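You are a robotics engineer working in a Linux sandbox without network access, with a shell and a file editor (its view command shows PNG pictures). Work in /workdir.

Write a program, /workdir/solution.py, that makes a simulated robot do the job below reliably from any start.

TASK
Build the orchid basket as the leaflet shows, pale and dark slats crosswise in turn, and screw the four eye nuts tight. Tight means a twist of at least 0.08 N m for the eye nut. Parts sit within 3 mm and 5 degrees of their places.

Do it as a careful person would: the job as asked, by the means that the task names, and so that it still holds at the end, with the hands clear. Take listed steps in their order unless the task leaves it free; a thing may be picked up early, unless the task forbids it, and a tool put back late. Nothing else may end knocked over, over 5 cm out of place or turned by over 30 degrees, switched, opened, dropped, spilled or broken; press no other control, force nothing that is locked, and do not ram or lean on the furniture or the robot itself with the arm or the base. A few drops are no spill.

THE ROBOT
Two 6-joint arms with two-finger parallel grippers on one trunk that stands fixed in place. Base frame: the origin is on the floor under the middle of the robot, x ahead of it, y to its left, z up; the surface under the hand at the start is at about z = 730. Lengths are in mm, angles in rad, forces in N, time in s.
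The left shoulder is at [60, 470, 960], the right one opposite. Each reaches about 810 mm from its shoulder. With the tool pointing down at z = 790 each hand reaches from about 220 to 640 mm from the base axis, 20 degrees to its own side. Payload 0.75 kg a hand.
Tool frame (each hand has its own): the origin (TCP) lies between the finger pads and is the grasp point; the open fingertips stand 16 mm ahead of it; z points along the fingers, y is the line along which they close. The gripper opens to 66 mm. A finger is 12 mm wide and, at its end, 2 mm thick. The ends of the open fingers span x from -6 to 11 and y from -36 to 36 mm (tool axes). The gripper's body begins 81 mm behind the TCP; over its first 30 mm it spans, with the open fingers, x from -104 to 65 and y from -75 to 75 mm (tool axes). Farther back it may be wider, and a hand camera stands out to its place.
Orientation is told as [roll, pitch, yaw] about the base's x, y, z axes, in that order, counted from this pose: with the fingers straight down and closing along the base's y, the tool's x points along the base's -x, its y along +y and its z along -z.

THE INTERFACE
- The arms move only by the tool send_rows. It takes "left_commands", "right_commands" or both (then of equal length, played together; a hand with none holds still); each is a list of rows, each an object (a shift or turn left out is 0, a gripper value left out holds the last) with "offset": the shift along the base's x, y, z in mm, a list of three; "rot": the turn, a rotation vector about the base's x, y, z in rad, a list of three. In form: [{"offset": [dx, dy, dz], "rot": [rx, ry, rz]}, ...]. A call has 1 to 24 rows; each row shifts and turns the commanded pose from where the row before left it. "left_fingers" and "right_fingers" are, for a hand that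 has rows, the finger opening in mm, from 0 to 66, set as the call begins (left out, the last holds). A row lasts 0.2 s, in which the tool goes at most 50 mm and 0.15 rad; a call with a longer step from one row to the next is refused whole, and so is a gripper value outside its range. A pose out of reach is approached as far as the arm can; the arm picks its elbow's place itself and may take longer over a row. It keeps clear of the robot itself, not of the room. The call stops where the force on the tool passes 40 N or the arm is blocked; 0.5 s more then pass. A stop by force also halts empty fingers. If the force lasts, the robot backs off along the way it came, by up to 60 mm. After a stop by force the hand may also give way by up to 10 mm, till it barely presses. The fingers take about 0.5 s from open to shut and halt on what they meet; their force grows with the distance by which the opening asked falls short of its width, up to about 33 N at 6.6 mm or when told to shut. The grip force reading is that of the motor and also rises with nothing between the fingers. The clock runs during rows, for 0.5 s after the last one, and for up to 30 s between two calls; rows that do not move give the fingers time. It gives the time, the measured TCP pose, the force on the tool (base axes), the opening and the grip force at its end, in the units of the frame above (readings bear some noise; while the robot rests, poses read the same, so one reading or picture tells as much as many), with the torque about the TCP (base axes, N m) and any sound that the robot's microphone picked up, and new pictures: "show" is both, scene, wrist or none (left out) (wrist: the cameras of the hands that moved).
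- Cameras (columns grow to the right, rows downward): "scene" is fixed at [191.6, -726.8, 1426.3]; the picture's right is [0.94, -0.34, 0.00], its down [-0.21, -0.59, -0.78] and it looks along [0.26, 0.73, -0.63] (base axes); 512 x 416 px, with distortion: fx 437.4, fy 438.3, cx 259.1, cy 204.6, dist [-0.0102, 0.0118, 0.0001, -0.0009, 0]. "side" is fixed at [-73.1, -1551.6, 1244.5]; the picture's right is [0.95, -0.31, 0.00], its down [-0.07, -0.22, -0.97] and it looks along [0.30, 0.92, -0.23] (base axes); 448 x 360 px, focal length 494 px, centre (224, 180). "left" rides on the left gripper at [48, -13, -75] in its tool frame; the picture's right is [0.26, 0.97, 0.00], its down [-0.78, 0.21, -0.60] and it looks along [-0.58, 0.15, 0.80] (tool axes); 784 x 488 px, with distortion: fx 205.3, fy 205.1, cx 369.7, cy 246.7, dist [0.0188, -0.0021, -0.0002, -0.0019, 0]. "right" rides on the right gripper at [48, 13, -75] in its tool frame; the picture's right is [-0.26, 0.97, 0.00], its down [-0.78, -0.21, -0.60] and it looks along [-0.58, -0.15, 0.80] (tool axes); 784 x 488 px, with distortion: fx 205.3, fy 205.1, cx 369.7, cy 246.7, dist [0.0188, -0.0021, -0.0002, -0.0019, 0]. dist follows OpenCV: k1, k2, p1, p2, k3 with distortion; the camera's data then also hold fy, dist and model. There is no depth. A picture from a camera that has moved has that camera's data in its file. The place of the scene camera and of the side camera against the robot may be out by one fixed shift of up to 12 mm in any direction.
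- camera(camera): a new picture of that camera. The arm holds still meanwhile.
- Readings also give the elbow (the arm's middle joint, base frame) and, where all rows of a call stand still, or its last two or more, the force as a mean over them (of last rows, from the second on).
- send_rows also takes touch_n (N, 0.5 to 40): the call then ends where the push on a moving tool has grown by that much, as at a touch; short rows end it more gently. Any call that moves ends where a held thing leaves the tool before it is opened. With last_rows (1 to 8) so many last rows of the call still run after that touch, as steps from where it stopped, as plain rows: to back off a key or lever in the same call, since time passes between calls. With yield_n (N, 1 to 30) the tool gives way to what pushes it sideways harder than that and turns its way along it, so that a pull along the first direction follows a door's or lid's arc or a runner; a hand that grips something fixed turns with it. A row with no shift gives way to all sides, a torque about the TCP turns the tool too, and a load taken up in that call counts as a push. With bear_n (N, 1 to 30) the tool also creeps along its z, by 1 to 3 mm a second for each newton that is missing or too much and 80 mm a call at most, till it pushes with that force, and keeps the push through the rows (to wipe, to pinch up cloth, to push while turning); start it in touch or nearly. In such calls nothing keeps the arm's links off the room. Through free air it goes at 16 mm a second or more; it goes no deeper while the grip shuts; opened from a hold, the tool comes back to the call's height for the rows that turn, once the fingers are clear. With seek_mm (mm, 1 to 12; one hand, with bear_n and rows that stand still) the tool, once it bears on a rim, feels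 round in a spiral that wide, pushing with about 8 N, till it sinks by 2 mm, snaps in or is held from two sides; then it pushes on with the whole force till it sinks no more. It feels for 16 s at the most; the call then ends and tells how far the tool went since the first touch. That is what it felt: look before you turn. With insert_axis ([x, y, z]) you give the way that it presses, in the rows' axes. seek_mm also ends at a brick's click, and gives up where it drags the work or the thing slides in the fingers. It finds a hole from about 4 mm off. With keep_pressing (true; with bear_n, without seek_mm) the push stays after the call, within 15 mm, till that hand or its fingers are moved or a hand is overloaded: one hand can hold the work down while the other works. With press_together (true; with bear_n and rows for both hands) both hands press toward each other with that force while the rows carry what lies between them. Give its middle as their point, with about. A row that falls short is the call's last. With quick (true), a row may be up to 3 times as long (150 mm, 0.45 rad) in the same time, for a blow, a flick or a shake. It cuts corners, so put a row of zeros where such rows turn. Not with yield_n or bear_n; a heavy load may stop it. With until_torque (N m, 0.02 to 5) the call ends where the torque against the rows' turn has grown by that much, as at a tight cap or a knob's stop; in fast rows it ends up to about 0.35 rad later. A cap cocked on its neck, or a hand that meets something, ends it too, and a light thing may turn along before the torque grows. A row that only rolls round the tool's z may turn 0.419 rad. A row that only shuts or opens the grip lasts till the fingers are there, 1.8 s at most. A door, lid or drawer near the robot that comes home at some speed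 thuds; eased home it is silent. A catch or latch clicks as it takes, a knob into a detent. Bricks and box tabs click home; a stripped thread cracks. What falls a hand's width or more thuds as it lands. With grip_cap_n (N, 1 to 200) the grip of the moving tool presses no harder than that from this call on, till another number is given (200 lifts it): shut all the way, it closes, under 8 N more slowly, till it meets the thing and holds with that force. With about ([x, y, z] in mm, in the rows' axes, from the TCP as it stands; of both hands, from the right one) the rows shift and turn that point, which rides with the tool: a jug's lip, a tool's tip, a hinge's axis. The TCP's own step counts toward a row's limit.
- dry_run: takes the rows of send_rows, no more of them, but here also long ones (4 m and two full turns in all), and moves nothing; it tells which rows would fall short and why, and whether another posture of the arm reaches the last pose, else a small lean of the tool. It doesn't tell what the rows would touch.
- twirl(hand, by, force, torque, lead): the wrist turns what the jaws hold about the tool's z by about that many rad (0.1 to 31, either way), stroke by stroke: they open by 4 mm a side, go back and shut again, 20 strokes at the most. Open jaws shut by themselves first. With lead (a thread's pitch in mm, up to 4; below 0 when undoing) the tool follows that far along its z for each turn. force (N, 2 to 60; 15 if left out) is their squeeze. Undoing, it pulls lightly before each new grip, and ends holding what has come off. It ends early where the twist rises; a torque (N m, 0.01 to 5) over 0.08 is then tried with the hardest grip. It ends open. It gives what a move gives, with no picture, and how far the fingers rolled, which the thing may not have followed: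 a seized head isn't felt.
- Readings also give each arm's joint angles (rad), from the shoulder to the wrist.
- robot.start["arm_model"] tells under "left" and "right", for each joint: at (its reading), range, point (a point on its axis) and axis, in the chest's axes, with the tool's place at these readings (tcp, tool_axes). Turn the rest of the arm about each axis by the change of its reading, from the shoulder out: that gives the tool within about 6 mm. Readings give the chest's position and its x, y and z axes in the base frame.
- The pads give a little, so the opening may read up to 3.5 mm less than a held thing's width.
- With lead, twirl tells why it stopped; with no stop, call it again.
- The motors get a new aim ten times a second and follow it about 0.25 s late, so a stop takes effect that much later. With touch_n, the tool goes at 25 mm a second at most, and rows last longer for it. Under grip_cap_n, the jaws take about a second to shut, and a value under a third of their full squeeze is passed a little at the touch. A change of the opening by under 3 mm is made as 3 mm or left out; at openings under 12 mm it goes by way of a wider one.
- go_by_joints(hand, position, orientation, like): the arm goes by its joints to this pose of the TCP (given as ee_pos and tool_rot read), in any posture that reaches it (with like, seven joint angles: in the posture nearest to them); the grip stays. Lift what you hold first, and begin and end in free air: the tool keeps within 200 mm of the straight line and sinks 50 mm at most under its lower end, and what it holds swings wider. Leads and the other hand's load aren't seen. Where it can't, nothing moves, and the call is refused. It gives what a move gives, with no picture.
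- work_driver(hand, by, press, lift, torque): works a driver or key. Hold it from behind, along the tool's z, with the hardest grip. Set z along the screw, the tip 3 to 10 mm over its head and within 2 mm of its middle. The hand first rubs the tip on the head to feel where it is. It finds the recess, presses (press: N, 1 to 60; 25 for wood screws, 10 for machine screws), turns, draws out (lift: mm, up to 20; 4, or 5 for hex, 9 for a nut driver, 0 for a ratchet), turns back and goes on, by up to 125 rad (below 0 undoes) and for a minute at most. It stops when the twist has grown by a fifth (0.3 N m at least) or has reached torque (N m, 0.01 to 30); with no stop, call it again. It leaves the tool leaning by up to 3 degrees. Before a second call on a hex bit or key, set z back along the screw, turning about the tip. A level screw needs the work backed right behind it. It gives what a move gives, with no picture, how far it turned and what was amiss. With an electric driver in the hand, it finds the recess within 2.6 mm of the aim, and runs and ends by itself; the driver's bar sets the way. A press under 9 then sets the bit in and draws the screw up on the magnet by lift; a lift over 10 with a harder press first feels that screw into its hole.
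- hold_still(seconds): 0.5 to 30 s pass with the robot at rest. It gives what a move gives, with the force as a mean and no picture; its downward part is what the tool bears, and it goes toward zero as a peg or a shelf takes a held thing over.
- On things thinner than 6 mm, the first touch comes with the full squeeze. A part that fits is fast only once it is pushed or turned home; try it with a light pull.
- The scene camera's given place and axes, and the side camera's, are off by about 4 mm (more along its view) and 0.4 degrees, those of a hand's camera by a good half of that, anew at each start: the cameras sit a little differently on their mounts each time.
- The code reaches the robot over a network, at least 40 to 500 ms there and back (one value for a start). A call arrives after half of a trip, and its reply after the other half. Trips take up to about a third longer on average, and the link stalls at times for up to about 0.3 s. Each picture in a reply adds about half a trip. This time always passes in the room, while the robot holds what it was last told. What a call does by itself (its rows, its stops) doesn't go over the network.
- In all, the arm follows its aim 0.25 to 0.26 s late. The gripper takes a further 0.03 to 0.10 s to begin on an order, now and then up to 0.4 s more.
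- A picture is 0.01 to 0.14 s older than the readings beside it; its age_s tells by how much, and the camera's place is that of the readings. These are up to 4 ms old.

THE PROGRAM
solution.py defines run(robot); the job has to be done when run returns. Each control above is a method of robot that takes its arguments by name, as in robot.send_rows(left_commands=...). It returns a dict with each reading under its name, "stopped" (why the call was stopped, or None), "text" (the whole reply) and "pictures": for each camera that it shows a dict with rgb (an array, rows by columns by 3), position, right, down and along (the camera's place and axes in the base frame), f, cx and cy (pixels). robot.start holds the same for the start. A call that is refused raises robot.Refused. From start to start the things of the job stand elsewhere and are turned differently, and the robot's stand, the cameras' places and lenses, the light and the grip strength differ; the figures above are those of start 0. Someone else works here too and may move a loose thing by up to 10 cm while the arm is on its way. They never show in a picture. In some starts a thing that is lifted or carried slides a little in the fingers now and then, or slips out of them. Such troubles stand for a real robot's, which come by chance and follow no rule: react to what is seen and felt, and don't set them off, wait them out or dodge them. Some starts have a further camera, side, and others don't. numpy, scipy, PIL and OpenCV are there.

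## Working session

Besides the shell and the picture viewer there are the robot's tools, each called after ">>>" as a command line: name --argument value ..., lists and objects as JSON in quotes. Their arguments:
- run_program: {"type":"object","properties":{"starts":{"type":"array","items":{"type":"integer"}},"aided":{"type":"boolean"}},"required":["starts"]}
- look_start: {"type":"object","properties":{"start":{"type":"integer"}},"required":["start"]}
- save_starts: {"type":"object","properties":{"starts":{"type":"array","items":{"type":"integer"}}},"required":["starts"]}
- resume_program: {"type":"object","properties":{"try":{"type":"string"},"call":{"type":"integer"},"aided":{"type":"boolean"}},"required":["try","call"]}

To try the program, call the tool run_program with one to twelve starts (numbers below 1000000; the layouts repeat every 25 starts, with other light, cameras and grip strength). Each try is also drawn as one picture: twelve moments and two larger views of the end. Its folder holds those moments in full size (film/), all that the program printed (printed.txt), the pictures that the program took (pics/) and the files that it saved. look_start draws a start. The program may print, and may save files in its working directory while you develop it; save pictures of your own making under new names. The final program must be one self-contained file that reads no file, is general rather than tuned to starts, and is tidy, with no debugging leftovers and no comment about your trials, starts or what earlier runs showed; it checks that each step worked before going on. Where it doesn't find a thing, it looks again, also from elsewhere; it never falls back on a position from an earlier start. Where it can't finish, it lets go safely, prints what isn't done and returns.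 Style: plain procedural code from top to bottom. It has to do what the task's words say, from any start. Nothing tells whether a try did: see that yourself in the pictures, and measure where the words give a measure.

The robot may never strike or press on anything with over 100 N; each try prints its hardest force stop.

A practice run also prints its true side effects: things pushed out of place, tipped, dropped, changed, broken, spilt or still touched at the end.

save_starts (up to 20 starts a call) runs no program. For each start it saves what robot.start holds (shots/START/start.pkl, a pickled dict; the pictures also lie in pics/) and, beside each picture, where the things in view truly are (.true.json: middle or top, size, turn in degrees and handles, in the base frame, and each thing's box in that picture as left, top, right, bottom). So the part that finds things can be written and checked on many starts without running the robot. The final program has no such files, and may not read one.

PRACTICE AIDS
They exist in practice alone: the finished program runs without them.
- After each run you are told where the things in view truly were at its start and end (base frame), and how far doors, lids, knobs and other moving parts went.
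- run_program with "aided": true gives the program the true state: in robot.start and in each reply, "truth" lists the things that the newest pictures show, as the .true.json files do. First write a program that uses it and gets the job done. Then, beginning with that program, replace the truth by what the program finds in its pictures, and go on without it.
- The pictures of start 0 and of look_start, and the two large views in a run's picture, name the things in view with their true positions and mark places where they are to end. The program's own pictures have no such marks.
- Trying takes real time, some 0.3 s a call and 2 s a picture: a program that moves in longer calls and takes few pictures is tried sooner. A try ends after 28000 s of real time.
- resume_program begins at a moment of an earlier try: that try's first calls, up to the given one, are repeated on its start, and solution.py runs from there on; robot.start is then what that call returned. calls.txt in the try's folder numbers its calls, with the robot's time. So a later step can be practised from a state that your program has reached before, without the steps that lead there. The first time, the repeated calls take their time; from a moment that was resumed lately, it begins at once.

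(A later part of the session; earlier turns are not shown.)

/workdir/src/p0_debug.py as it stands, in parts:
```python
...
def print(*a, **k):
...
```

>>> run_program --starts '[111,112,113,114,115,116,117,118,119,120,121,122]'

```text
start 111: the program ran to its end; ended at 2860 s after 1550 calls; force stops 0; side effects: none; picture: runs/043_start111/film.png
truly, at the start (base frame, mm): basket base middle [490.0, 80.0, 798.0], turned -90.0 degrees; pale slat middle [520.0, 225.0, 746.0], turned 0.0 degrees; pale slat middle [520.0, -153.0, 746.0], turned 0.0 degrees; pale slat middle [520.0, 401.0, 746.0], turned 0.0 degrees; pale slat middle [361.0, 36.0, 746.0], turned -86.0 degrees; dark slat middle [520.0, -65.0, 746.0], turned 0.0 degrees; dark slat middle [520.0, 357.0, 746.0], turned 0.0 degrees; pale slat middle [520.0, -109.0, 746.0], turned 0.0 degrees; pale slat middle [520.0, 445.0, 746.0], turned 0.0 degrees; dark slat middle [297.0, 141.0, 746.0], turned 104.0 degrees; dark slat middle [520.0, 313.0, 746.0], turned 0.0 degrees; pale slat middle [520.0, -241.0, 746.0], turned 0.0 degrees; pale slat middle [520.0, 489.0, 746.0], turned 0.0 degrees; dark slat middle [544.0, 266.0, 746.0], turned -3.0 degrees; dark slat middle [520.0, -329.0, 746.0], turned 0.0 degrees; pale slat middle [496.0, -203.0, 746.0], turned -1.0 degrees
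truly, at the end (base frame, mm): basket base middle [359.0, 404.0, 798.0], turned -106.0 degrees; pale slat middle [351.0, 381.0, 760.0], turned -16.0 degrees; pale slat middle [380.0, 473.0, 816.0], turned -17.0 degrees; pale slat middle [379.0, 473.0, 760.0], turned -16.0 degrees; pale slat middle [365.0, 427.0, 760.0], turned -16.0 degrees; dark slat middle [290.0, 425.0, 830.0], turned -106.0 degrees; dark slat middle [428.0, 384.0, 802.0], turned -107.0 degrees; pale slat middle [338.0, 335.0, 788.0], turned 164.0 degrees; pale slat middle [338.0, 335.0, 760.0], turned -16.0 degrees; dark slat middle [290.0, 424.0, 774.0], turned 73.0 degrees; dark slat middle [290.0, 425.0, 802.0], turned 73.0 degrees; pale slat middle [379.0, 473.0, 844.0], turned 164.0 degrees; pale slat middle [380.0, 473.0, 788.0], turned -16.0 degrees; dark slat middle [428.0, 384.0, 774.0], turned -107.0 degrees; dark slat middle [428.0, 384.0, 830.0], turned 74.0 degrees; pale slat middle [338.0, 335.0, 816.0], turned -17.0 degrees
Done: the basket is built and its four eye nuts are tight.

start 112: the program ran to its end; ended at 2576 s after 1501 calls; force stops 0; side effects: none; picture: runs/043_start112/film.png
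truly, at the start (base frame, mm): basket base middle [490.0, 130.0, 798.0], turned -90.0 degrees; pale slat middle [458.0, 265.0, 746.0], turned -8.0 degrees; pale slat middle [389.0, -248.0, 746.0], turned 93.0 degrees; pale slat middle [520.0, 451.0, 746.0], turned 0.0 degrees; pale slat middle [357.0, 130.0, 746.0], turned -90.0 degrees; dark slat middle [520.0, -15.0, 746.0], turned 0.0 degrees; dark slat middle [520.0, 407.0, 746.0], turned 0.0 degrees; pale slat middle [520.0, -59.0, 746.0], turned 0.0 degrees; pale slat middle [520.0, 495.0, 746.0], turned 0.0 degrees; dark slat middle [313.0, 130.0, 746.0], turned -90.0 degrees; dark slat middle [520.0, 363.0, 746.0], turned 0.0 degrees; pale slat middle [520.0, -191.0, 746.0], turned 0.0 degrees; pale slat middle [520.0, 539.0, 746.0], turned 0.0 degrees; dark slat middle [520.0, 319.0, 746.0], turned 0.0 degrees; dark slat middle [520.0, -279.0, 746.0], turned 0.0 degrees; pale slat middle [520.0, -147.0, 746.0], turned 0.0 degrees
truly, at the end (base frame, mm): basket base middle [367.0, 306.0, 798.0], turned -99.0 degrees; pale slat middle [356.0, 235.0, 760.0], turned -8.0 degrees; pale slat middle [357.0, 235.0, 844.0], turned 172.0 degrees; pale slat middle [363.0, 282.0, 760.0], turned -9.0 degrees; pale slat middle [370.0, 330.0, 760.0], turned -9.0 degrees; dark slat middle [296.0, 316.0, 830.0], turned -99.0 degrees; dark slat middle [438.0, 295.0, 802.0], turned -98.0 degrees; pale slat middle [356.0, 235.0, 788.0], turned -8.0 degrees; pale slat middle [377.0, 377.0, 760.0], turned -9.0 degrees; dark slat middle [295.0, 317.0, 774.0], turned -99.0 degrees; dark slat middle [296.0, 316.0, 802.0], turned -99.0 degrees; pale slat middle [356.0, 235.0, 816.0], turned -9.0 degrees; pale slat middle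 [377.0, 376.0, 788.0], turned -8.0 degrees; dark slat middle [437.0, 295.0, 774.0], turned -98.0 degrees; dark slat middle [438.0, 295.0, 830.0], turned -99.0 degrees; pale slat middle [377.0, 377.0, 816.0], turned -8.0 degrees
Done: the basket is built and its four eye nuts are tight.

start 113: the program ran to its end; ended at 3031 s after 1510 calls; force stops 0; side effects: none; picture: runs/043_start113/film.png
truly, at the start (base frame, mm): basket base middle [490.0, 30.0, 798.0], turned -90.0 degrees; pale slat middle [462.0, 169.0, 746.0], turned 10.0 degrees; pale slat middle [520.0, -203.0, 746.0], turned 0.0 degrees; pale slat middle [520.0, 351.0, 746.0], turned 0.0 degrees; pale slat middle [376.0, 31.0, 746.0], turned 90.0 degrees; dark slat middle [520.0, -115.0, 746.0], turned 0.0 degrees; dark slat middle [520.0, 307.0, 746.0], turned 0.0 degrees; pale slat middle [520.0, -159.0, 746.0], turned 0.0 degrees; pale slat middle [520.0, 395.0, 746.0], turned 0.0 degrees; dark slat middle [313.0, 30.0, 746.0], turned -90.0 degrees; dark slat middle [520.0, 263.0, 746.0], turned 0.0 degrees; pale slat middle [520.0, -291.0, 746.0], turned 0.0 degrees; pale slat middle [520.0, 439.0, 746.0], turned 0.0 degrees; dark slat middle [520.0, 219.0, 746.0], turned 0.0 degrees; dark slat middle [520.0, -379.0, 746.0], turned 0.0 degrees; pale slat middle [520.0, -247.0, 746.0], turned 0.0 degrees
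truly, at the end (base frame, mm): basket base middle [379.0, 230.0, 798.0], turned -98.0 degrees; pale slat middle [368.0, 158.0, 760.0], turned -8.0 degrees; pale slat middle [388.0, 301.0, 816.0], turned -8.0 degrees; pale slat middle [375.0, 205.0, 760.0], turned -8.0 degrees; pale slat middle [382.0, 253.0, 760.0], turned 172.0 degrees; dark slat middle [307.0, 239.0, 830.0], turned -98.0 degrees; dark slat middle [450.0, 220.0, 802.0], turned -98.0 degrees; pale slat middle [368.0, 158.0, 788.0], turned -8.0 degrees; pale slat middle [389.0, 300.0, 760.0], turned -8.0 degrees; dark slat middle [307.0, 240.0, 774.0], turned -98.0 degrees; dark slat middle [307.0, 239.0, 802.0], turned -98.0 degrees; pale slat middle [389.0, 301.0, 844.0], turned -8.0 degrees; pale slat middle [388.0, 301.0, 788.0], turned -8.0 degrees; dark slat middle [449.0, 219.0, 774.0], turned -98.0 degrees; dark slat middle [450.0, 220.0, 830.0], turned -98.0 degrees; pale slat middle [369.0, 158.0, 816.0], turned -8.0 degrees
Done: the basket is built and its four eye nuts are tight.

start 114: the program ran to its end; ended at 2279 s after 1409 calls; force stops 0; side effects: none; picture: runs/043_start114/film.png
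truly, at the start (base frame, mm): basket base middle [440.0, 80.0, 798.0], turned -90.0 degrees; pale slat middle [414.0, 213.0, 746.0], turned -178.0 degrees; pale slat middle [470.0, -153.0, 746.0], turned 0.0 degrees; pale slat middle [470.0, 401.0, 746.0], turned 0.0 degrees; pale slat middle [307.0, 80.0, 746.0], turned -90.0 degrees; dark slat middle [470.0, -65.0, 746.0], turned 0.0 degrees; dark slat middle [470.0, 357.0, 746.0], turned 0.0 degrees; pale slat middle [470.0, -109.0, 746.0], turned 0.0 degrees; pale slat middle [470.0, 445.0, 746.0], turned 0.0 degrees; dark slat middle [263.0, 80.0, 746.0], turned -90.0 degrees; dark slat middle [470.0, 313.0, 746.0], turned 0.0 degrees; pale slat middle [470.0, -241.0, 746.0], turned 0.0 degrees; pale slat middle [470.0, 489.0, 746.0], turned 0.0 degrees; dark slat middle [496.0, 262.0, 746.0], turned 176.0 degrees; dark slat middle [470.0, -329.0, 746.0], turned 0.0 degrees; pale slat middle [470.0, -197.0, 746.0], turned 0.0 degrees
truly, at the end (base frame, mm): basket base middle [319.0, 209.0, 798.0], turned -107.0 degrees; pale slat middle [297.0, 140.0, 760.0], turned -17.0 degrees; pale slat middle [340.0, 277.0, 816.0], turned -17.0 degrees; pale slat middle [311.0, 186.0, 760.0], turned -17.0 degrees; pale slat middle [325.0, 231.0, 760.0], turned -17.0 degrees; dark slat middle [387.0, 188.0, 802.0], turned -107.0 degrees; dark slat middle [250.0, 230.0, 802.0], turned -107.0 degrees; pale slat middle [298.0, 140.0, 788.0], turned -17.0 degrees; pale slat middle [339.0, 277.0, 760.0], turned -17.0 degrees; dark slat middle [250.0, 230.0, 830.0], turned -107.0 degrees; dark slat middle [388.0, 187.0, 774.0], turned -107.0 degrees; pale slat middle [339.0, 278.0, 844.0], turned -17.0 degrees; pale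 slat middle [339.0, 277.0, 788.0], turned -17.0 degrees; dark slat middle [250.0, 230.0, 774.0], turned 73.0 degrees; dark slat middle [388.0, 188.0, 830.0], turned -107.0 degrees; pale slat middle [298.0, 140.0, 816.0], turned -17.0 degrees
Done: the basket is built and its four eye nuts are tight.

start 115: the program ran to its end; ended at 2739 s after 1559 calls; force stops 0; side effects: none; picture: runs/043_start115/film.png
truly, at the start (base frame, mm): basket base middle [543.0, 93.0, 798.0], turned 92.0 degrees; pale slat middle [570.0, 225.0, 746.0], turned 0.0 degrees; pale slat middle [570.0, -153.0, 746.0], turned 0.0 degrees; pale slat middle [481.0, 401.0, 746.0], turned 171.0 degrees; pale slat middle [422.0, 64.0, 746.0], turned -85.0 degrees; dark slat middle [608.0, -109.0, 746.0], turned 6.0 degrees; dark slat middle [570.0, 357.0, 746.0], turned 0.0 degrees; pale slat middle [385.0, -254.0, 746.0], turned 122.0 degrees; pale slat middle [570.0, 445.0, 746.0], turned 0.0 degrees; dark slat middle [348.0, 205.0, 746.0], turned 113.0 degrees; dark slat middle [570.0, 313.0, 746.0], turned 0.0 degrees; pale slat middle [570.0, -241.0, 746.0], turned 0.0 degrees; pale slat middle [570.0, 489.0, 746.0], turned 0.0 degrees; dark slat middle [570.0, 269.0, 746.0], turned 0.0 degrees; dark slat middle [570.0, -329.0, 746.0], turned 0.0 degrees; pale slat middle [570.0, -197.0, 746.0], turned 0.0 degrees
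truly, at the end (base frame, mm): basket base middle [434.0, 409.0, 798.0], turned 70.0 degrees; pale slat middle [425.0, 386.0, 760.0], turned -20.0 degrees; pale slat middle [409.0, 341.0, 788.0], turned 160.0 degrees; pale slat middle [458.0, 476.0, 760.0], turned 160.0 degrees; pale slat middle [441.0, 431.0, 760.0], turned -20.0 degrees; dark slat middle [366.0, 433.0, 830.0], turned 70.0 degrees; dark slat middle [501.0, 384.0, 802.0], turned -110.0 degrees; pale slat middle [458.0, 477.0, 844.0], turned 160.0 degrees; pale slat middle [408.0, 341.0, 760.0], turned -20.0 degrees; dark slat middle [501.0, 384.0, 774.0], turned -110.0 degrees; dark slat middle [365.0, 433.0, 774.0], turned -110.0 degrees; pale slat middle [409.0, 341.0, 816.0], turned 160.0 degrees; pale slat middle [458.0, 477.0, 788.0], turned -20.0 degrees; dark slat middle [366.0, 434.0, 802.0], turned -110.0 degrees; dark slat middle [501.0, 384.0, 830.0], turned -110.0 degrees; pale slat middle [458.0, 476.0, 816.0], turned 160.0 degrees
Done: the basket is built and its four eye nuts are tight.

start 116: the program ran to its end; ended at 2238 s after 1345 calls; force stops 0; side effects: none; picture: runs/043_start116/film.png
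truly, at the start (base frame, mm): basket base middle [490.0, 130.0, 798.0], turned -90.0 degrees; pale slat middle [411.0, 286.0, 746.0], turned 1.0 degrees; pale slat middle [520.0, -103.0, 746.0], turned 0.0 degrees; pale slat middle [520.0, 451.0, 746.0], turned 0.0 degrees; pale slat middle [357.0, 130.0, 746.0], turned -90.0 degrees; dark slat middle [520.0, -15.0, 746.0], turned 0.0 degrees; dark slat middle [520.0, 407.0, 746.0], turned 0.0 degrees; pale slat middle [346.0, -247.0, 746.0], turned 68.0 degrees; pale slat middle [520.0, 495.0, 746.0], turned 0.0 degrees; dark slat middle [313.0, 130.0, 746.0], turned -90.0 degrees; dark slat middle [520.0, 363.0, 746.0], turned 0.0 degrees; pale slat middle [520.0, -191.0, 746.0], turned 0.0 degrees; pale slat middle [520.0, 539.0, 746.0], turned 0.0 degrees; dark slat middle [520.0, 319.0, 746.0], turned 0.0 degrees; dark slat middle [520.0, -279.0, 746.0], turned 0.0 degrees; pale slat middle [520.0, -147.0, 746.0], turned 0.0 degrees
truly, at the end (base frame, mm): basket base middle [368.0, 212.0, 798.0], turned -99.0 degrees; pale slat middle [364.0, 189.0, 760.0], turned 171.0 degrees; pale slat middle [357.0, 141.0, 788.0], turned -8.0 degrees; pale slat middle [378.0, 283.0, 760.0], turned -9.0 degrees; pale slat middle [372.0, 236.0, 760.0], turned -9.0 degrees; dark slat middle [297.0, 223.0, 830.0], turned -99.0 degrees; dark slat middle [297.0, 223.0, 802.0], turned -99.0 degrees; pale slat middle [358.0, 142.0, 844.0], turned 172.0 degrees; pale slat middle [357.0, 141.0, 760.0], turned -8.0 degrees; dark slat middle [439.0, 202.0, 802.0], turned -98.0 degrees; dark slat middle [439.0, 201.0, 774.0], turned -98.0 degrees; pale slat middle [357.0, 141.0, 816.0], turned -8.0 degrees; pale slat middle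 [379.0, 283.0, 788.0], turned -8.0 degrees; dark slat middle [296.0, 223.0, 774.0], turned 81.0 degrees; dark slat middle [439.0, 202.0, 830.0], turned -99.0 degrees; pale slat middle [379.0, 283.0, 816.0], turned -8.0 degrees
Done: the basket is built and its four eye nuts are tight.

start 117: the program ran to its end; ended at 2530 s after 1481 calls; force stops 0; side effects: none; picture: runs/043_start117/film.png
truly, at the start (base frame, mm): basket base middle [440.0, 30.0, 798.0], turned -90.0 degrees; pale slat middle [470.0, 175.0, 746.0], turned 0.0 degrees; pale slat middle [470.0, -203.0, 746.0], turned 0.0 degrees; pale slat middle [470.0, 351.0, 746.0], turned 0.0 degrees; pale slat middle [314.0, -44.0, 746.0], turned 78.0 degrees; dark slat middle [470.0, -115.0, 746.0], turned 0.0 degrees; dark slat middle [470.0, 307.0, 746.0], turned 0.0 degrees; pale slat middle [470.0, -159.0, 746.0], turned 0.0 degrees; pale slat middle [470.0, 395.0, 746.0], turned 0.0 degrees; dark slat middle [263.0, 30.0, 746.0], turned -90.0 degrees; dark slat middle [470.0, 263.0, 746.0], turned 0.0 degrees; pale slat middle [470.0, -291.0, 746.0], turned 0.0 degrees; pale slat middle [470.0, 439.0, 746.0], turned 0.0 degrees; dark slat middle [470.0, 219.0, 746.0], turned 0.0 degrees; dark slat middle [470.0, -379.0, 746.0], turned 0.0 degrees; pale slat middle [470.0, -247.0, 746.0], turned 0.0 degrees
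truly, at the end (base frame, mm): basket base middle [306.0, 290.0, 798.0], turned -92.0 degrees; pale slat middle [305.0, 265.0, 760.0], turned 178.0 degrees; pale slat middle [303.0, 218.0, 788.0], turned -2.0 degrees; pale slat middle [308.0, 362.0, 760.0], turned -2.0 degrees; pale slat middle [306.0, 314.0, 760.0], turned 178.0 degrees; dark slat middle [234.0, 292.0, 830.0], turned -92.0 degrees; dark slat middle [378.0, 288.0, 802.0], turned -92.0 degrees; pale slat middle [304.0, 218.0, 844.0], turned -2.0 degrees; pale slat middle [304.0, 218.0, 760.0], turned -2.0 degrees; dark slat middle [234.0, 292.0, 774.0], turned -92.0 degrees; dark slat middle [234.0, 293.0, 802.0], turned -92.0 degrees; pale slat middle [304.0, 218.0, 816.0], turned -2.0 degrees; pale slat middle [308.0, 362.0, 788.0], turned -2.0 degrees; dark slat middle [378.0, 287.0, 774.0], turned -92.0 degrees; dark slat middle [379.0, 287.0, 830.0], turned -92.0 degrees; pale slat middle [308.0, 361.0, 816.0], turned -2.0 degrees
Done: the basket is built and its four eye nuts are tight.

start 118: the program ran to its end; ended at 2402 s after 1457 calls; force stops 0; side effects: none; picture: runs/043_start118/film.png
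truly, at the start (base frame, mm): basket base middle [440.0, 80.0, 798.0], turned -90.0 degrees; pale slat middle [470.0, 225.0, 746.0], turned 0.0 degrees; pale slat middle [470.0, -153.0, 746.0], turned 0.0 degrees; pale slat middle [470.0, 401.0, 746.0], turned 0.0 degrees; pale slat middle [307.0, 80.0, 746.0], turned -90.0 degrees; dark slat middle [470.0, -65.0, 746.0], turned 0.0 degrees; dark slat middle [470.0, 357.0, 746.0], turned 0.0 degrees; pale slat middle [470.0, -109.0, 746.0], turned 0.0 degrees; pale slat middle [470.0, 445.0, 746.0], turned 0.0 degrees; dark slat middle [263.0, 80.0, 746.0], turned -90.0 degrees; dark slat middle [470.0, 313.0, 746.0], turned 0.0 degrees; pale slat middle [470.0, -241.0, 746.0], turned 0.0 degrees; pale slat middle [470.0, 489.0, 746.0], turned 0.0 degrees; dark slat middle [470.0, 269.0, 746.0], turned 0.0 degrees; dark slat middle [470.0, -329.0, 746.0], turned 0.0 degrees; pale slat middle [470.0, -197.0, 746.0], turned 0.0 degrees
truly, at the end (base frame, mm): basket base middle [305.0, 283.0, 798.0], turned -91.0 degrees; pale slat middle [304.0, 211.0, 760.0], turned 0.0 degrees; pale slat middle [306.0, 354.0, 816.0], turned 0.0 degrees; pale slat middle [304.0, 258.0, 760.0], turned -1.0 degrees; pale slat middle [305.0, 306.0, 760.0], turned -1.0 degrees; dark slat middle [233.0, 284.0, 830.0], turned -91.0 degrees; dark slat middle [376.0, 282.0, 802.0], turned -91.0 degrees; pale slat middle [304.0, 211.0, 788.0], turned -1.0 degrees; pale slat middle [306.0, 354.0, 760.0], turned -1.0 degrees; dark slat middle [233.0, 284.0, 774.0], turned -91.0 degrees; dark slat middle [233.0, 283.0, 802.0], turned -91.0 degrees; pale slat middle [306.0, 354.0, 844.0], turned -1.0 degrees; pale slat middle [306.0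, 354.0, 788.0], turned -1.0 degrees; dark slat middle [377.0, 281.0, 774.0], turned 89.0 degrees; dark slat middle [377.0, 282.0, 830.0], turned -91.0 degrees; pale slat middle [304.0, 210.0, 816.0], turned -1.0 degrees
Done: the basket is built and its four eye nuts are tight.

start 119: the program ran to its end; ended at 2137 s after 1390 calls; force stops 0; side effects: none; picture: runs/043_start119/film.png
truly, at the start (base frame, mm): basket base middle [490.0, 30.0, 798.0], turned -90.0 degrees; pale slat middle [454.0, 152.0, 746.0], turned -7.0 degrees; pale slat middle [520.0, -203.0, 746.0], turned 0.0 degrees; pale slat middle [520.0, 351.0, 746.0], turned 0.0 degrees; pale slat middle [357.0, 30.0, 746.0], turned -90.0 degrees; dark slat middle [520.0, -115.0, 746.0], turned 0.0 degrees; dark slat middle [520.0, 307.0, 746.0], turned 0.0 degrees; pale slat middle [520.0, -159.0, 746.0], turned 0.0 degrees; pale slat middle [520.0, 395.0, 746.0], turned 0.0 degrees; dark slat middle [313.0, 30.0, 746.0], turned -90.0 degrees; dark slat middle [520.0, 263.0, 746.0], turned 0.0 degrees; pale slat middle [520.0, -291.0, 746.0], turned 0.0 degrees; pale slat middle [520.0, 439.0, 746.0], turned 0.0 degrees; dark slat middle [520.0, 219.0, 746.0], turned 0.0 degrees; dark slat middle [520.0, -379.0, 746.0], turned 0.0 degrees; pale slat middle [520.0, -247.0, 746.0], turned 0.0 degrees
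truly, at the end (base frame, mm): basket base middle [354.0, 239.0, 798.0], turned -107.0 degrees; pale slat middle [333.0, 170.0, 760.0], turned -17.0 degrees; pale slat middle [375.0, 307.0, 816.0], turned 163.0 degrees; pale slat middle [347.0, 216.0, 760.0], turned -17.0 degrees; pale slat middle [361.0, 262.0, 760.0], turned -17.0 degrees; dark slat middle [285.0, 259.0, 830.0], turned -107.0 degrees; dark slat middle [423.0, 218.0, 802.0], turned -107.0 degrees; pale slat middle [334.0, 170.0, 788.0], turned 163.0 degrees; pale slat middle [375.0, 307.0, 760.0], turned -17.0 degrees; dark slat middle [286.0, 259.0, 774.0], turned -107.0 degrees; dark slat middle [286.0, 259.0, 802.0], turned -107.0 degrees; pale slat middle [376.0, 307.0, 844.0], turned 163.0 degrees; pale slat middle [375.0, 307.0, 788.0], turned -17.0 degrees; dark slat middle [423.0, 218.0, 774.0], turned -107.0 degrees; dark slat middle [423.0, 218.0, 830.0], turned 73.0 degrees; pale slat middle [334.0, 170.0, 816.0], turned 163.0 degrees
Done: the basket is built and its four eye nuts are tight.

start 120: the program ran to its end; ended at 2288 s after 1447 calls; force stops 0; side effects: none; picture: runs/043_start120/film.png
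truly, at the start (base frame, mm): basket base middle [490.0, 30.0, 798.0], turned -90.0 degrees; pale slat middle [520.0, 175.0, 746.0], turned 0.0 degrees; pale slat middle [493.0, -203.0, 746.0], turned -177.0 degrees; pale slat middle [520.0, 351.0, 746.0], turned 0.0 degrees; pale slat middle [357.0, 30.0, 746.0], turned -90.0 degrees; dark slat middle [443.0, -87.0, 746.0], turned -178.0 degrees; dark slat middle [520.0, 307.0, 746.0], turned 0.0 degrees; pale slat middle [520.0, -159.0, 746.0], turned 0.0 degrees; pale slat middle [520.0, 395.0, 746.0], turned 0.0 degrees; dark slat middle [313.0, 30.0, 746.0], turned -90.0 degrees; dark slat middle [520.0, 263.0, 746.0], turned 0.0 degrees; pale slat middle [520.0, -291.0, 746.0], turned 0.0 degrees; pale slat middle [520.0, 439.0, 746.0], turned 0.0 degrees; dark slat middle [609.0, 59.0, 746.0], turned -91.0 degrees; dark slat middle [520.0, -379.0, 746.0], turned 0.0 degrees; pale slat middle [520.0, -247.0, 746.0], turned 0.0 degrees
truly, at the end (base frame, mm): basket base middle [366.0, 255.0, 798.0], turned -100.0 degrees; pale slat middle [379.0, 326.0, 788.0], turned -10.0 degrees; pale slat middle [378.0, 326.0, 816.0], turned -10.0 degrees; pale slat middle [361.0, 231.0, 760.0], turned -10.0 degrees; pale slat middle [369.0, 279.0, 760.0], turned -10.0 degrees; dark slat middle [295.0, 267.0, 830.0], turned 80.0 degrees; dark slat middle [294.0, 268.0, 802.0], turned -100.0 degrees; pale slat middle [353.0, 184.0, 788.0], turned -10.0 degrees; pale slat middle [379.0, 326.0, 760.0], turned -10.0 degrees; dark slat middle [295.0, 268.0, 774.0], turned -100.0 degrees; dark slat middle [437.0, 242.0, 774.0], turned -100.0 degrees; pale slat middle [378.0, 326.0, 844.0], turned -10.0 degrees; pale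 slat middle [353.0, 184.0, 760.0], turned -10.0 degrees; dark slat middle [437.0, 242.0, 802.0], turned -100.0 degrees; dark slat middle [437.0, 242.0, 830.0], turned -100.0 degrees; pale slat middle [353.0, 184.0, 816.0], turned -10.0 degrees
Done: the basket is built and its four eye nuts are tight.

start 121: the program ran to its end; ended at 2442 s after 1472 calls; force stops 0; side effects: none; picture: runs/043_start121/film.png
truly, at the start (base frame, mm): basket base middle [540.0, 30.0, 798.0], turned -90.0 degrees; pale slat middle [525.0, 175.0, 746.0], turned 5.0 degrees; pale slat middle [570.0, -203.0, 746.0], turned 0.0 degrees; pale slat middle [570.0, 351.0, 746.0], turned 0.0 degrees; pale slat middle [407.0, 30.0, 746.0], turned -90.0 degrees; dark slat middle [570.0, -115.0, 746.0], turned 0.0 degrees; dark slat middle [570.0, 307.0, 746.0], turned 0.0 degrees; pale slat middle [570.0, -159.0, 746.0], turned 0.0 degrees; pale slat middle [570.0, 395.0, 746.0], turned 0.0 degrees; dark slat middle [354.0, 183.0, 746.0], turned -89.0 degrees; dark slat middle [597.0, 257.0, 746.0], turned 5.0 degrees; pale slat middle [570.0, -291.0, 746.0], turned 0.0 degrees; pale slat middle [570.0, 439.0, 746.0], turned 0.0 degrees; dark slat middle [570.0, 219.0, 746.0], turned 0.0 degrees; dark slat middle [570.0, -379.0, 746.0], turned 0.0 degrees; pale slat middle [570.0, -247.0, 746.0], turned 0.0 degrees
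truly, at the end (base frame, mm): basket base middle [405.0, 360.0, 798.0], turned -97.0 degrees; pale slat middle [401.0, 337.0, 760.0], turned -7.0 degrees; pale slat middle [415.0, 432.0, 816.0], turned 173.0 degrees; pale slat middle [414.0, 432.0, 760.0], turned -7.0 degrees; pale slat middle [408.0, 384.0, 760.0], turned -7.0 degrees; dark slat middle [334.0, 370.0, 830.0], turned 83.0 degrees; dark slat middle [476.0, 352.0, 802.0], turned -97.0 degrees; pale slat middle [396.0, 289.0, 788.0], turned 173.0 degrees; pale slat middle [395.0, 289.0, 760.0], turned -7.0 degrees; dark slat middle [333.0, 370.0, 774.0], turned -97.0 degrees; dark slat middle [476.0, 351.0, 774.0], turned -97.0 degrees; pale slat middle [414.0, 432.0, 844.0], turned 173.0 degrees; pale slat middle [415.0, 432.0, 788.0], turned -7.0 degrees; dark slat middle [333.0, 370.0, 802.0], turned -97.0 degrees; dark slat middle [477.0, 351.0, 830.0], turned 83.0 degrees; pale slat middle [396.0, 289.0, 816.0], turned 173.0 degrees
Done: the basket is built and its four eye nuts are tight.

start 122: the program ran to its end; ended at 3538 s after 1691 calls; force stops 0; side effects: none; picture: runs/043_start122/film.png
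truly, at the start (base frame, mm): basket base middle [540.0, 80.0, 798.0], turned -90.0 degrees; pale slat middle [570.0, 225.0, 746.0], turned 0.0 degrees; pale slat middle [570.0, -153.0, 746.0], turned 0.0 degrees; pale slat middle [570.0, 401.0, 746.0], turned 0.0 degrees; pale slat middle [407.0, 80.0, 746.0], turned -90.0 degrees; dark slat middle [462.0, -60.0, 746.0], turned 10.0 degrees; dark slat middle [570.0, 357.0, 746.0], turned 0.0 degrees; pale slat middle [570.0, -109.0, 746.0], turned 0.0 degrees; pale slat middle [570.0, 445.0, 746.0], turned 0.0 degrees; dark slat middle [363.0, 80.0, 746.0], turned -90.0 degrees; dark slat middle [570.0, 313.0, 746.0], turned 0.0 degrees; pale slat middle [570.0, -241.0, 746.0], turned 0.0 degrees; pale slat middle [570.0, 489.0, 746.0], turned 0.0 degrees; dark slat middle [570.0, 269.0, 746.0], turned 0.0 degrees; dark slat middle [570.0, -329.0, 746.0], turned 0.0 degrees; pale slat middle [570.0, -197.0, 746.0], turned 0.0 degrees
truly, at the end (base frame, mm): basket base middle [404.0, 267.0, 798.0], turned -106.0 degrees; pale slat middle [384.0, 198.0, 760.0], turned -16.0 degrees; pale slat middle [424.0, 336.0, 816.0], turned 164.0 degrees; pale slat middle [397.0, 244.0, 760.0], turned -16.0 degrees; pale slat middle [411.0, 290.0, 760.0], turned -17.0 degrees; dark slat middle [335.0, 287.0, 830.0], turned 74.0 degrees; dark slat middle [473.0, 247.0, 802.0], turned -106.0 degrees; pale slat middle [384.0, 198.0, 788.0], turned 164.0 degrees; pale slat middle [425.0, 336.0, 760.0], turned -16.0 degrees; dark slat middle [335.0, 287.0, 774.0], turned -106.0 degrees; dark slat middle [335.0, 287.0, 802.0], turned -106.0 degrees; pale slat middle [425.0, 336.0, 844.0], turned -16.0 degrees; pale slat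 middle [424.0, 336.0, 788.0], turned -16.0 degrees; dark slat middle [474.0, 247.0, 774.0], turned -106.0 degrees; dark slat middle [474.0, 247.0, 830.0], turned -106.0 degrees; pale slat middle [385.0, 198.0, 816.0], turned 164.0 degrees
Done: the basket is built and its four eye nuts are tight.
```

```bash
cd /workdir; cmp solution.py dev/old/final_043.py && cmp solution.py runs/043_start111/solution.py && echo same; d=runs/043_start122; ls $d; cat $d/printed.txt | head; ls $d/pics | wc -l; ls $d/pics | tail -6; tail -8 $d/calls.txt; cut -d' ' -f4- runs/043_*/calls.txt | sort | uniq -c | sort -rn | head; ls $d/film; python3 -c "
import cv2,glob; print(cv2.imread(sorted(glob.glob('$d/film/*'))[-1]).shape)"; cat $d/pics/$(ls $d/pics | grep json | tail -1) | head -c 700
```

```text
same
calls.txt
film
film.png
pics
printed.txt
solution.py
Done: the basket is built and its four eye nuts are tight.
872
988_left.json
988_left.png
990_left.json
990_left.png
995_left.json
995_left.png
1684 3522.6 s camera
1685 3525.6 s send_rows
1686 3528.1 s send_rows
1687 3529.9 s go_by_joints
1688 3531.2 s send_rows
1689 3533.0 s send_rows
1690 3534.1 s go_by_joints
1691 3537.6 s send_rows
   8483 send_rows
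   6990 go_by_joints
   2339 camera
00_0s.png
01_62s.png
02_195s.png
03_307s.png
04_576s.png
05_893s.png
06_1224s.png
07_1509s.png
08_2069s.png
09_2548s.png
10_3299s.png
11_3538s.png
(400, 640, 3)
{"position": [439.7, 189.5, 1007.7], "right": [-0.135, 0.9907, -0.0219], "down": [0.7882, 0.1207, 0.6035], "along": [0.6005, 0.0643, -0.797], "f": 205.3, "cx": 369.7, "cy": 246.7, "fy": 205.1, "dist": [0.0188, -0.0021, -0.0002, -0.0019, 0], "model": "radial", "age_s": 0.035}
```

```bash
cd /workdir; ls dev; cat dev/recheck.py 2>/dev/null; python3 - <<'E'
import glob,cv2,numpy as np,re,os
ims=[]
for d in sorted(glob.glob('runs/043_start*')):
    P=sorted((int(os.path.basename(f).split('_')[0]),os.path.basename(f).split('_')[1][:-4],f) for f in glob.glob(d+'/pics/*.png'))
    P=[p for p in P if p[0]>0]
    s=''.join(p[1][0] for p in P)
    idx=[m.end()-7 for m in re.finditer(r'r{7,}(?=l{7})',s)]
    print(d[-3:],'surveys',len(idx),[P[i][0] for i in idx])
    im=cv2.imread(sorted(glob.glob(d+'/film/*'))[-1])[20:200,180:400]
    im=cv2.resize(im,None,fx=2,fy=2,interpolation=cv2.INTER_CUBIC); cv2.putText(im,d[-3:],(5,20),0,0.7,(0,0,255),2); ims.append(im)
cv2.imwrite('/tmp/a.png',np.vstack([np.hstack(ims[i:i+4]) for i in range(0,12,4)]))
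E
```

```text
build.py
calfit.py
cont.py
crop.py
dry.py
dryall.sh
e1.py
e10.py
e11.py
e2.py
e3.py
e4.py
e5.py
e6.py
e7.py
e8.py
e9.py
env.py
ex.py
ins.py
lib0.py
mont.py
old
plot.py
pre.py
recheck.py
s9.py
show.py
src_016
state.py
tips.py
top.py
vis0.py
yaws.py
_clear_hands = clear_hands
def clear_hands():
    try:
        for rod in list(W.tight):
            print('== recheck', rod)
            view = look('left', *route('left', over_rod(rod, 67, -1.5)), fingers=40)
            pull_tight(rod, view)
            set_fingers('left', 40)
            go('left', over_rod(rod, 67, read_joints('left')[5]), speed=20)
    except Trouble as e:
        print('recheck trouble', e)
    return _clear_hands()
111 surveys 5 [6, 113, 180, 302, 1384]
112 surveys 3 [6, 96, 681]
113 surveys 4 [6, 110, 416, 571]
114 surveys 2 [6, 122]
115 surveys 4 [6, 44, 986, 1216]
116 surveys 2 [6, 57]
117 surveys 4 [6, 58, 150, 396]
118 surveys 2 [6, 1135]
119 surveys 1 [6]
120 surveys 1 [6]
121 surveys 2 [6, 1106]
122 surveys 6 [6, 306, 777, 816, 854, 912]
```

View /tmp/a.png

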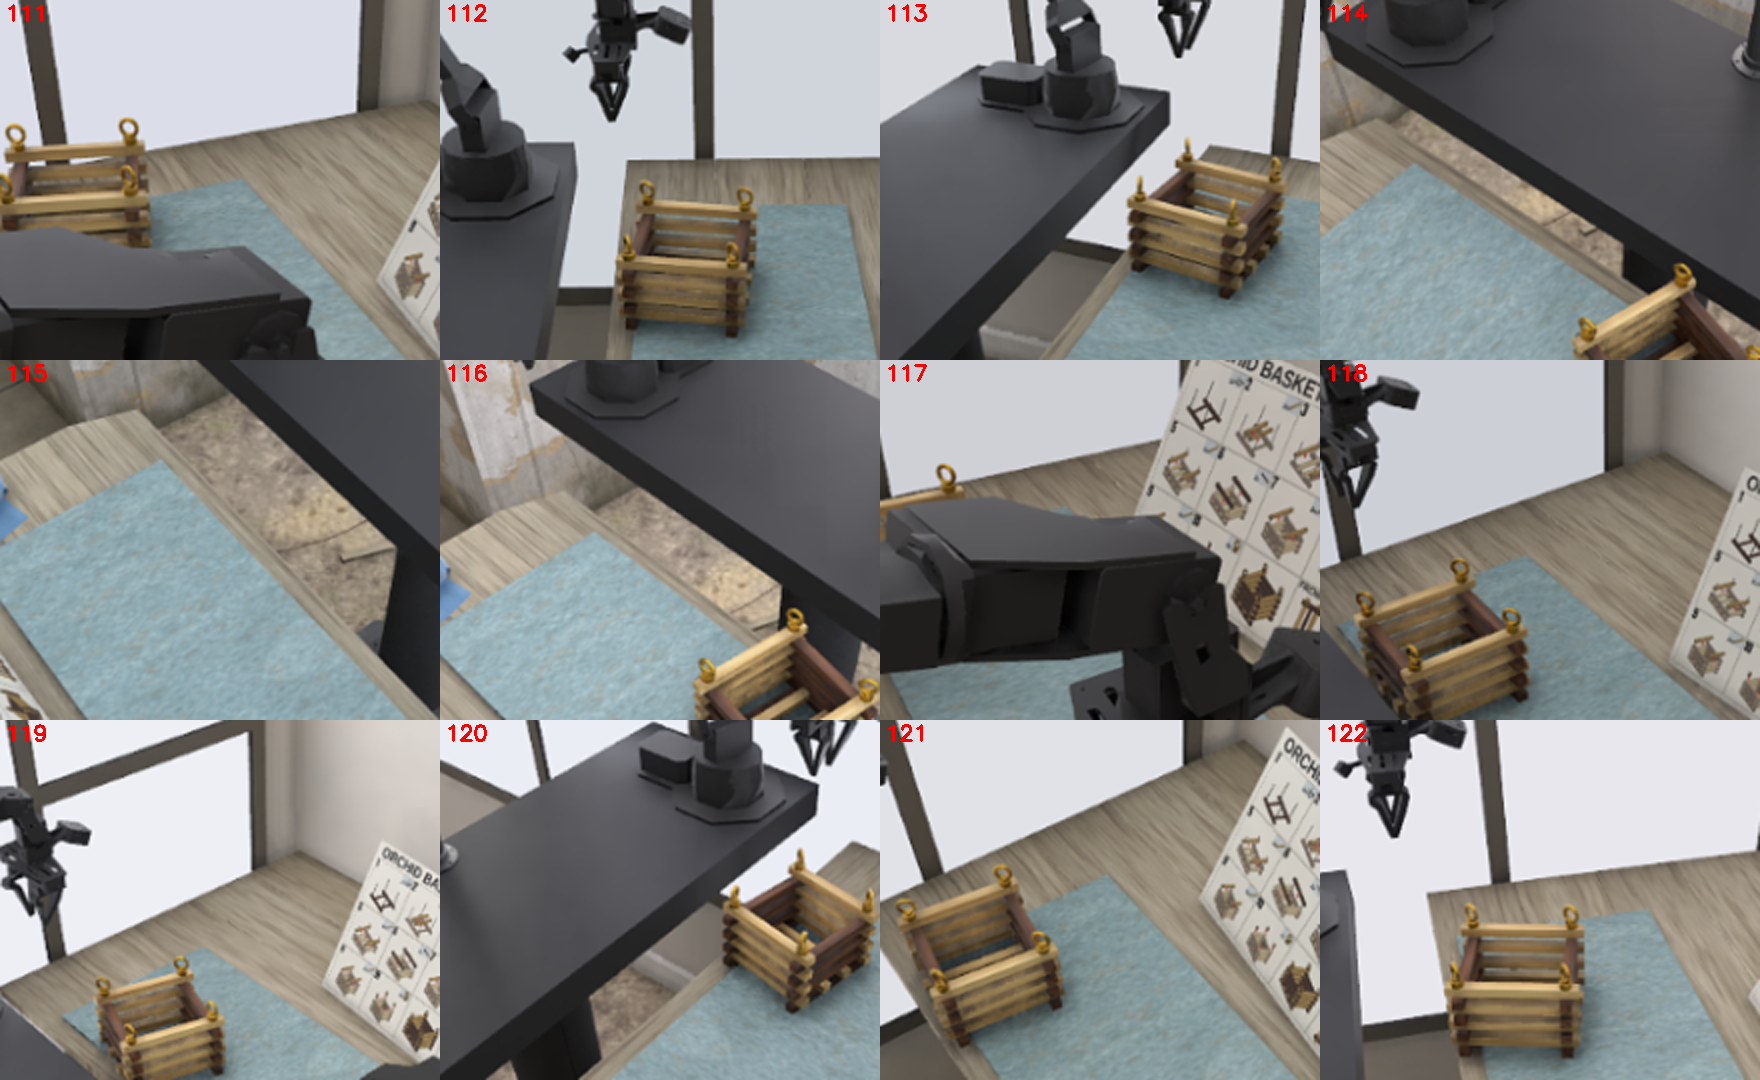

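```bash
cd /workdir && cmp solution.py dev/old/final_043.py && echo same && for s in 114 115 116 117; do d=runs/043_start$s; ls $d | head -20; ls $d/film | tail -2; ls $d/pics | grep png | tail -4; cat $d/printed.txt | tail -3; done
```

```text
same
calls.txt
film
film.png
pics
printed.txt
solution.py
10_1908s.png
11_2279s.png
974_left.png
982_left.png
989_left.png
996_left.png
Done: the basket is built and its four eye nuts are tight.
calls.txt
film
film.png
pics
printed.txt
solution.py
10_2281s.png
11_2739s.png
995_right.png
997_left.png
998_left.png
999_left.png
Done: the basket is built and its four eye nuts are tight.
calls.txt
film
film.png
pics
printed.txt
solution.py
10_1846s.png
11_2238s.png
989_left.png
995_left.png
997_left.png
999_left.png
Done: the basket is built and its four eye nuts are tight.
calls.txt
film
film.png
pics
printed.txt
solution.py
10_2153s.png
11_2530s.png
988_left.png
990_left.png
992_left.png
997_left.png
Done: the basket is built and its four eye nuts are tight.
```

```bash
cd /workdir && python3 - <<'E'
from PIL import Image, ImageDraw
import glob, os, re
ims=[]
for s in (114,115,116,117):
    d=f'runs/043_start{s}'
    f=Image.open(d+'/film.png'); print(s,f.size)
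    last=sorted(glob.glob(d+'/film/11_*.png'))[0]
    pics=sorted(glob.glob(d+'/pics/*.png'),key=lambda p:int(os.path.basename(p).split('_')[0]))
    print([os.path.basename(p) for p in pics[-4:]])
    a=Image.open(last).convert('RGB').resize((784,490))
    b=Image.open([p for p in pics if p.endswith('left.png')][-1]).convert('RGB')
    row=Image.new('RGB',(1568,490)); row.paste(a,(0,0)); row.paste(b,(784,0))
    ImageDraw.Draw(row).text((5,470),str(s),fill=(255,0,0))
    ims.append(row)
for k in range(2):
    m=Image.new('RGB',(1568,980))
    m.paste(ims[2*k],(0,0)); m.paste(ims[2*k+1],(0,490)); m.save(f'/tmp/end_{k}.png')
E
```

```text
114 (1280, 1000)
['1462_left.png', '1464_left.png', '1466_left.png', '1468_left.png']
115 (1280, 1000)
['1616_left.png', '1618_left.png', '1620_left.png', '1622_left.png']
116 (1280, 1000)
['1398_left.png', '1400_left.png', '1402_left.png', '1404_left.png']
117 (1280, 1000)
['1535_left.png', '1537_left.png', '1540_left.png', '1542_left.png']
```

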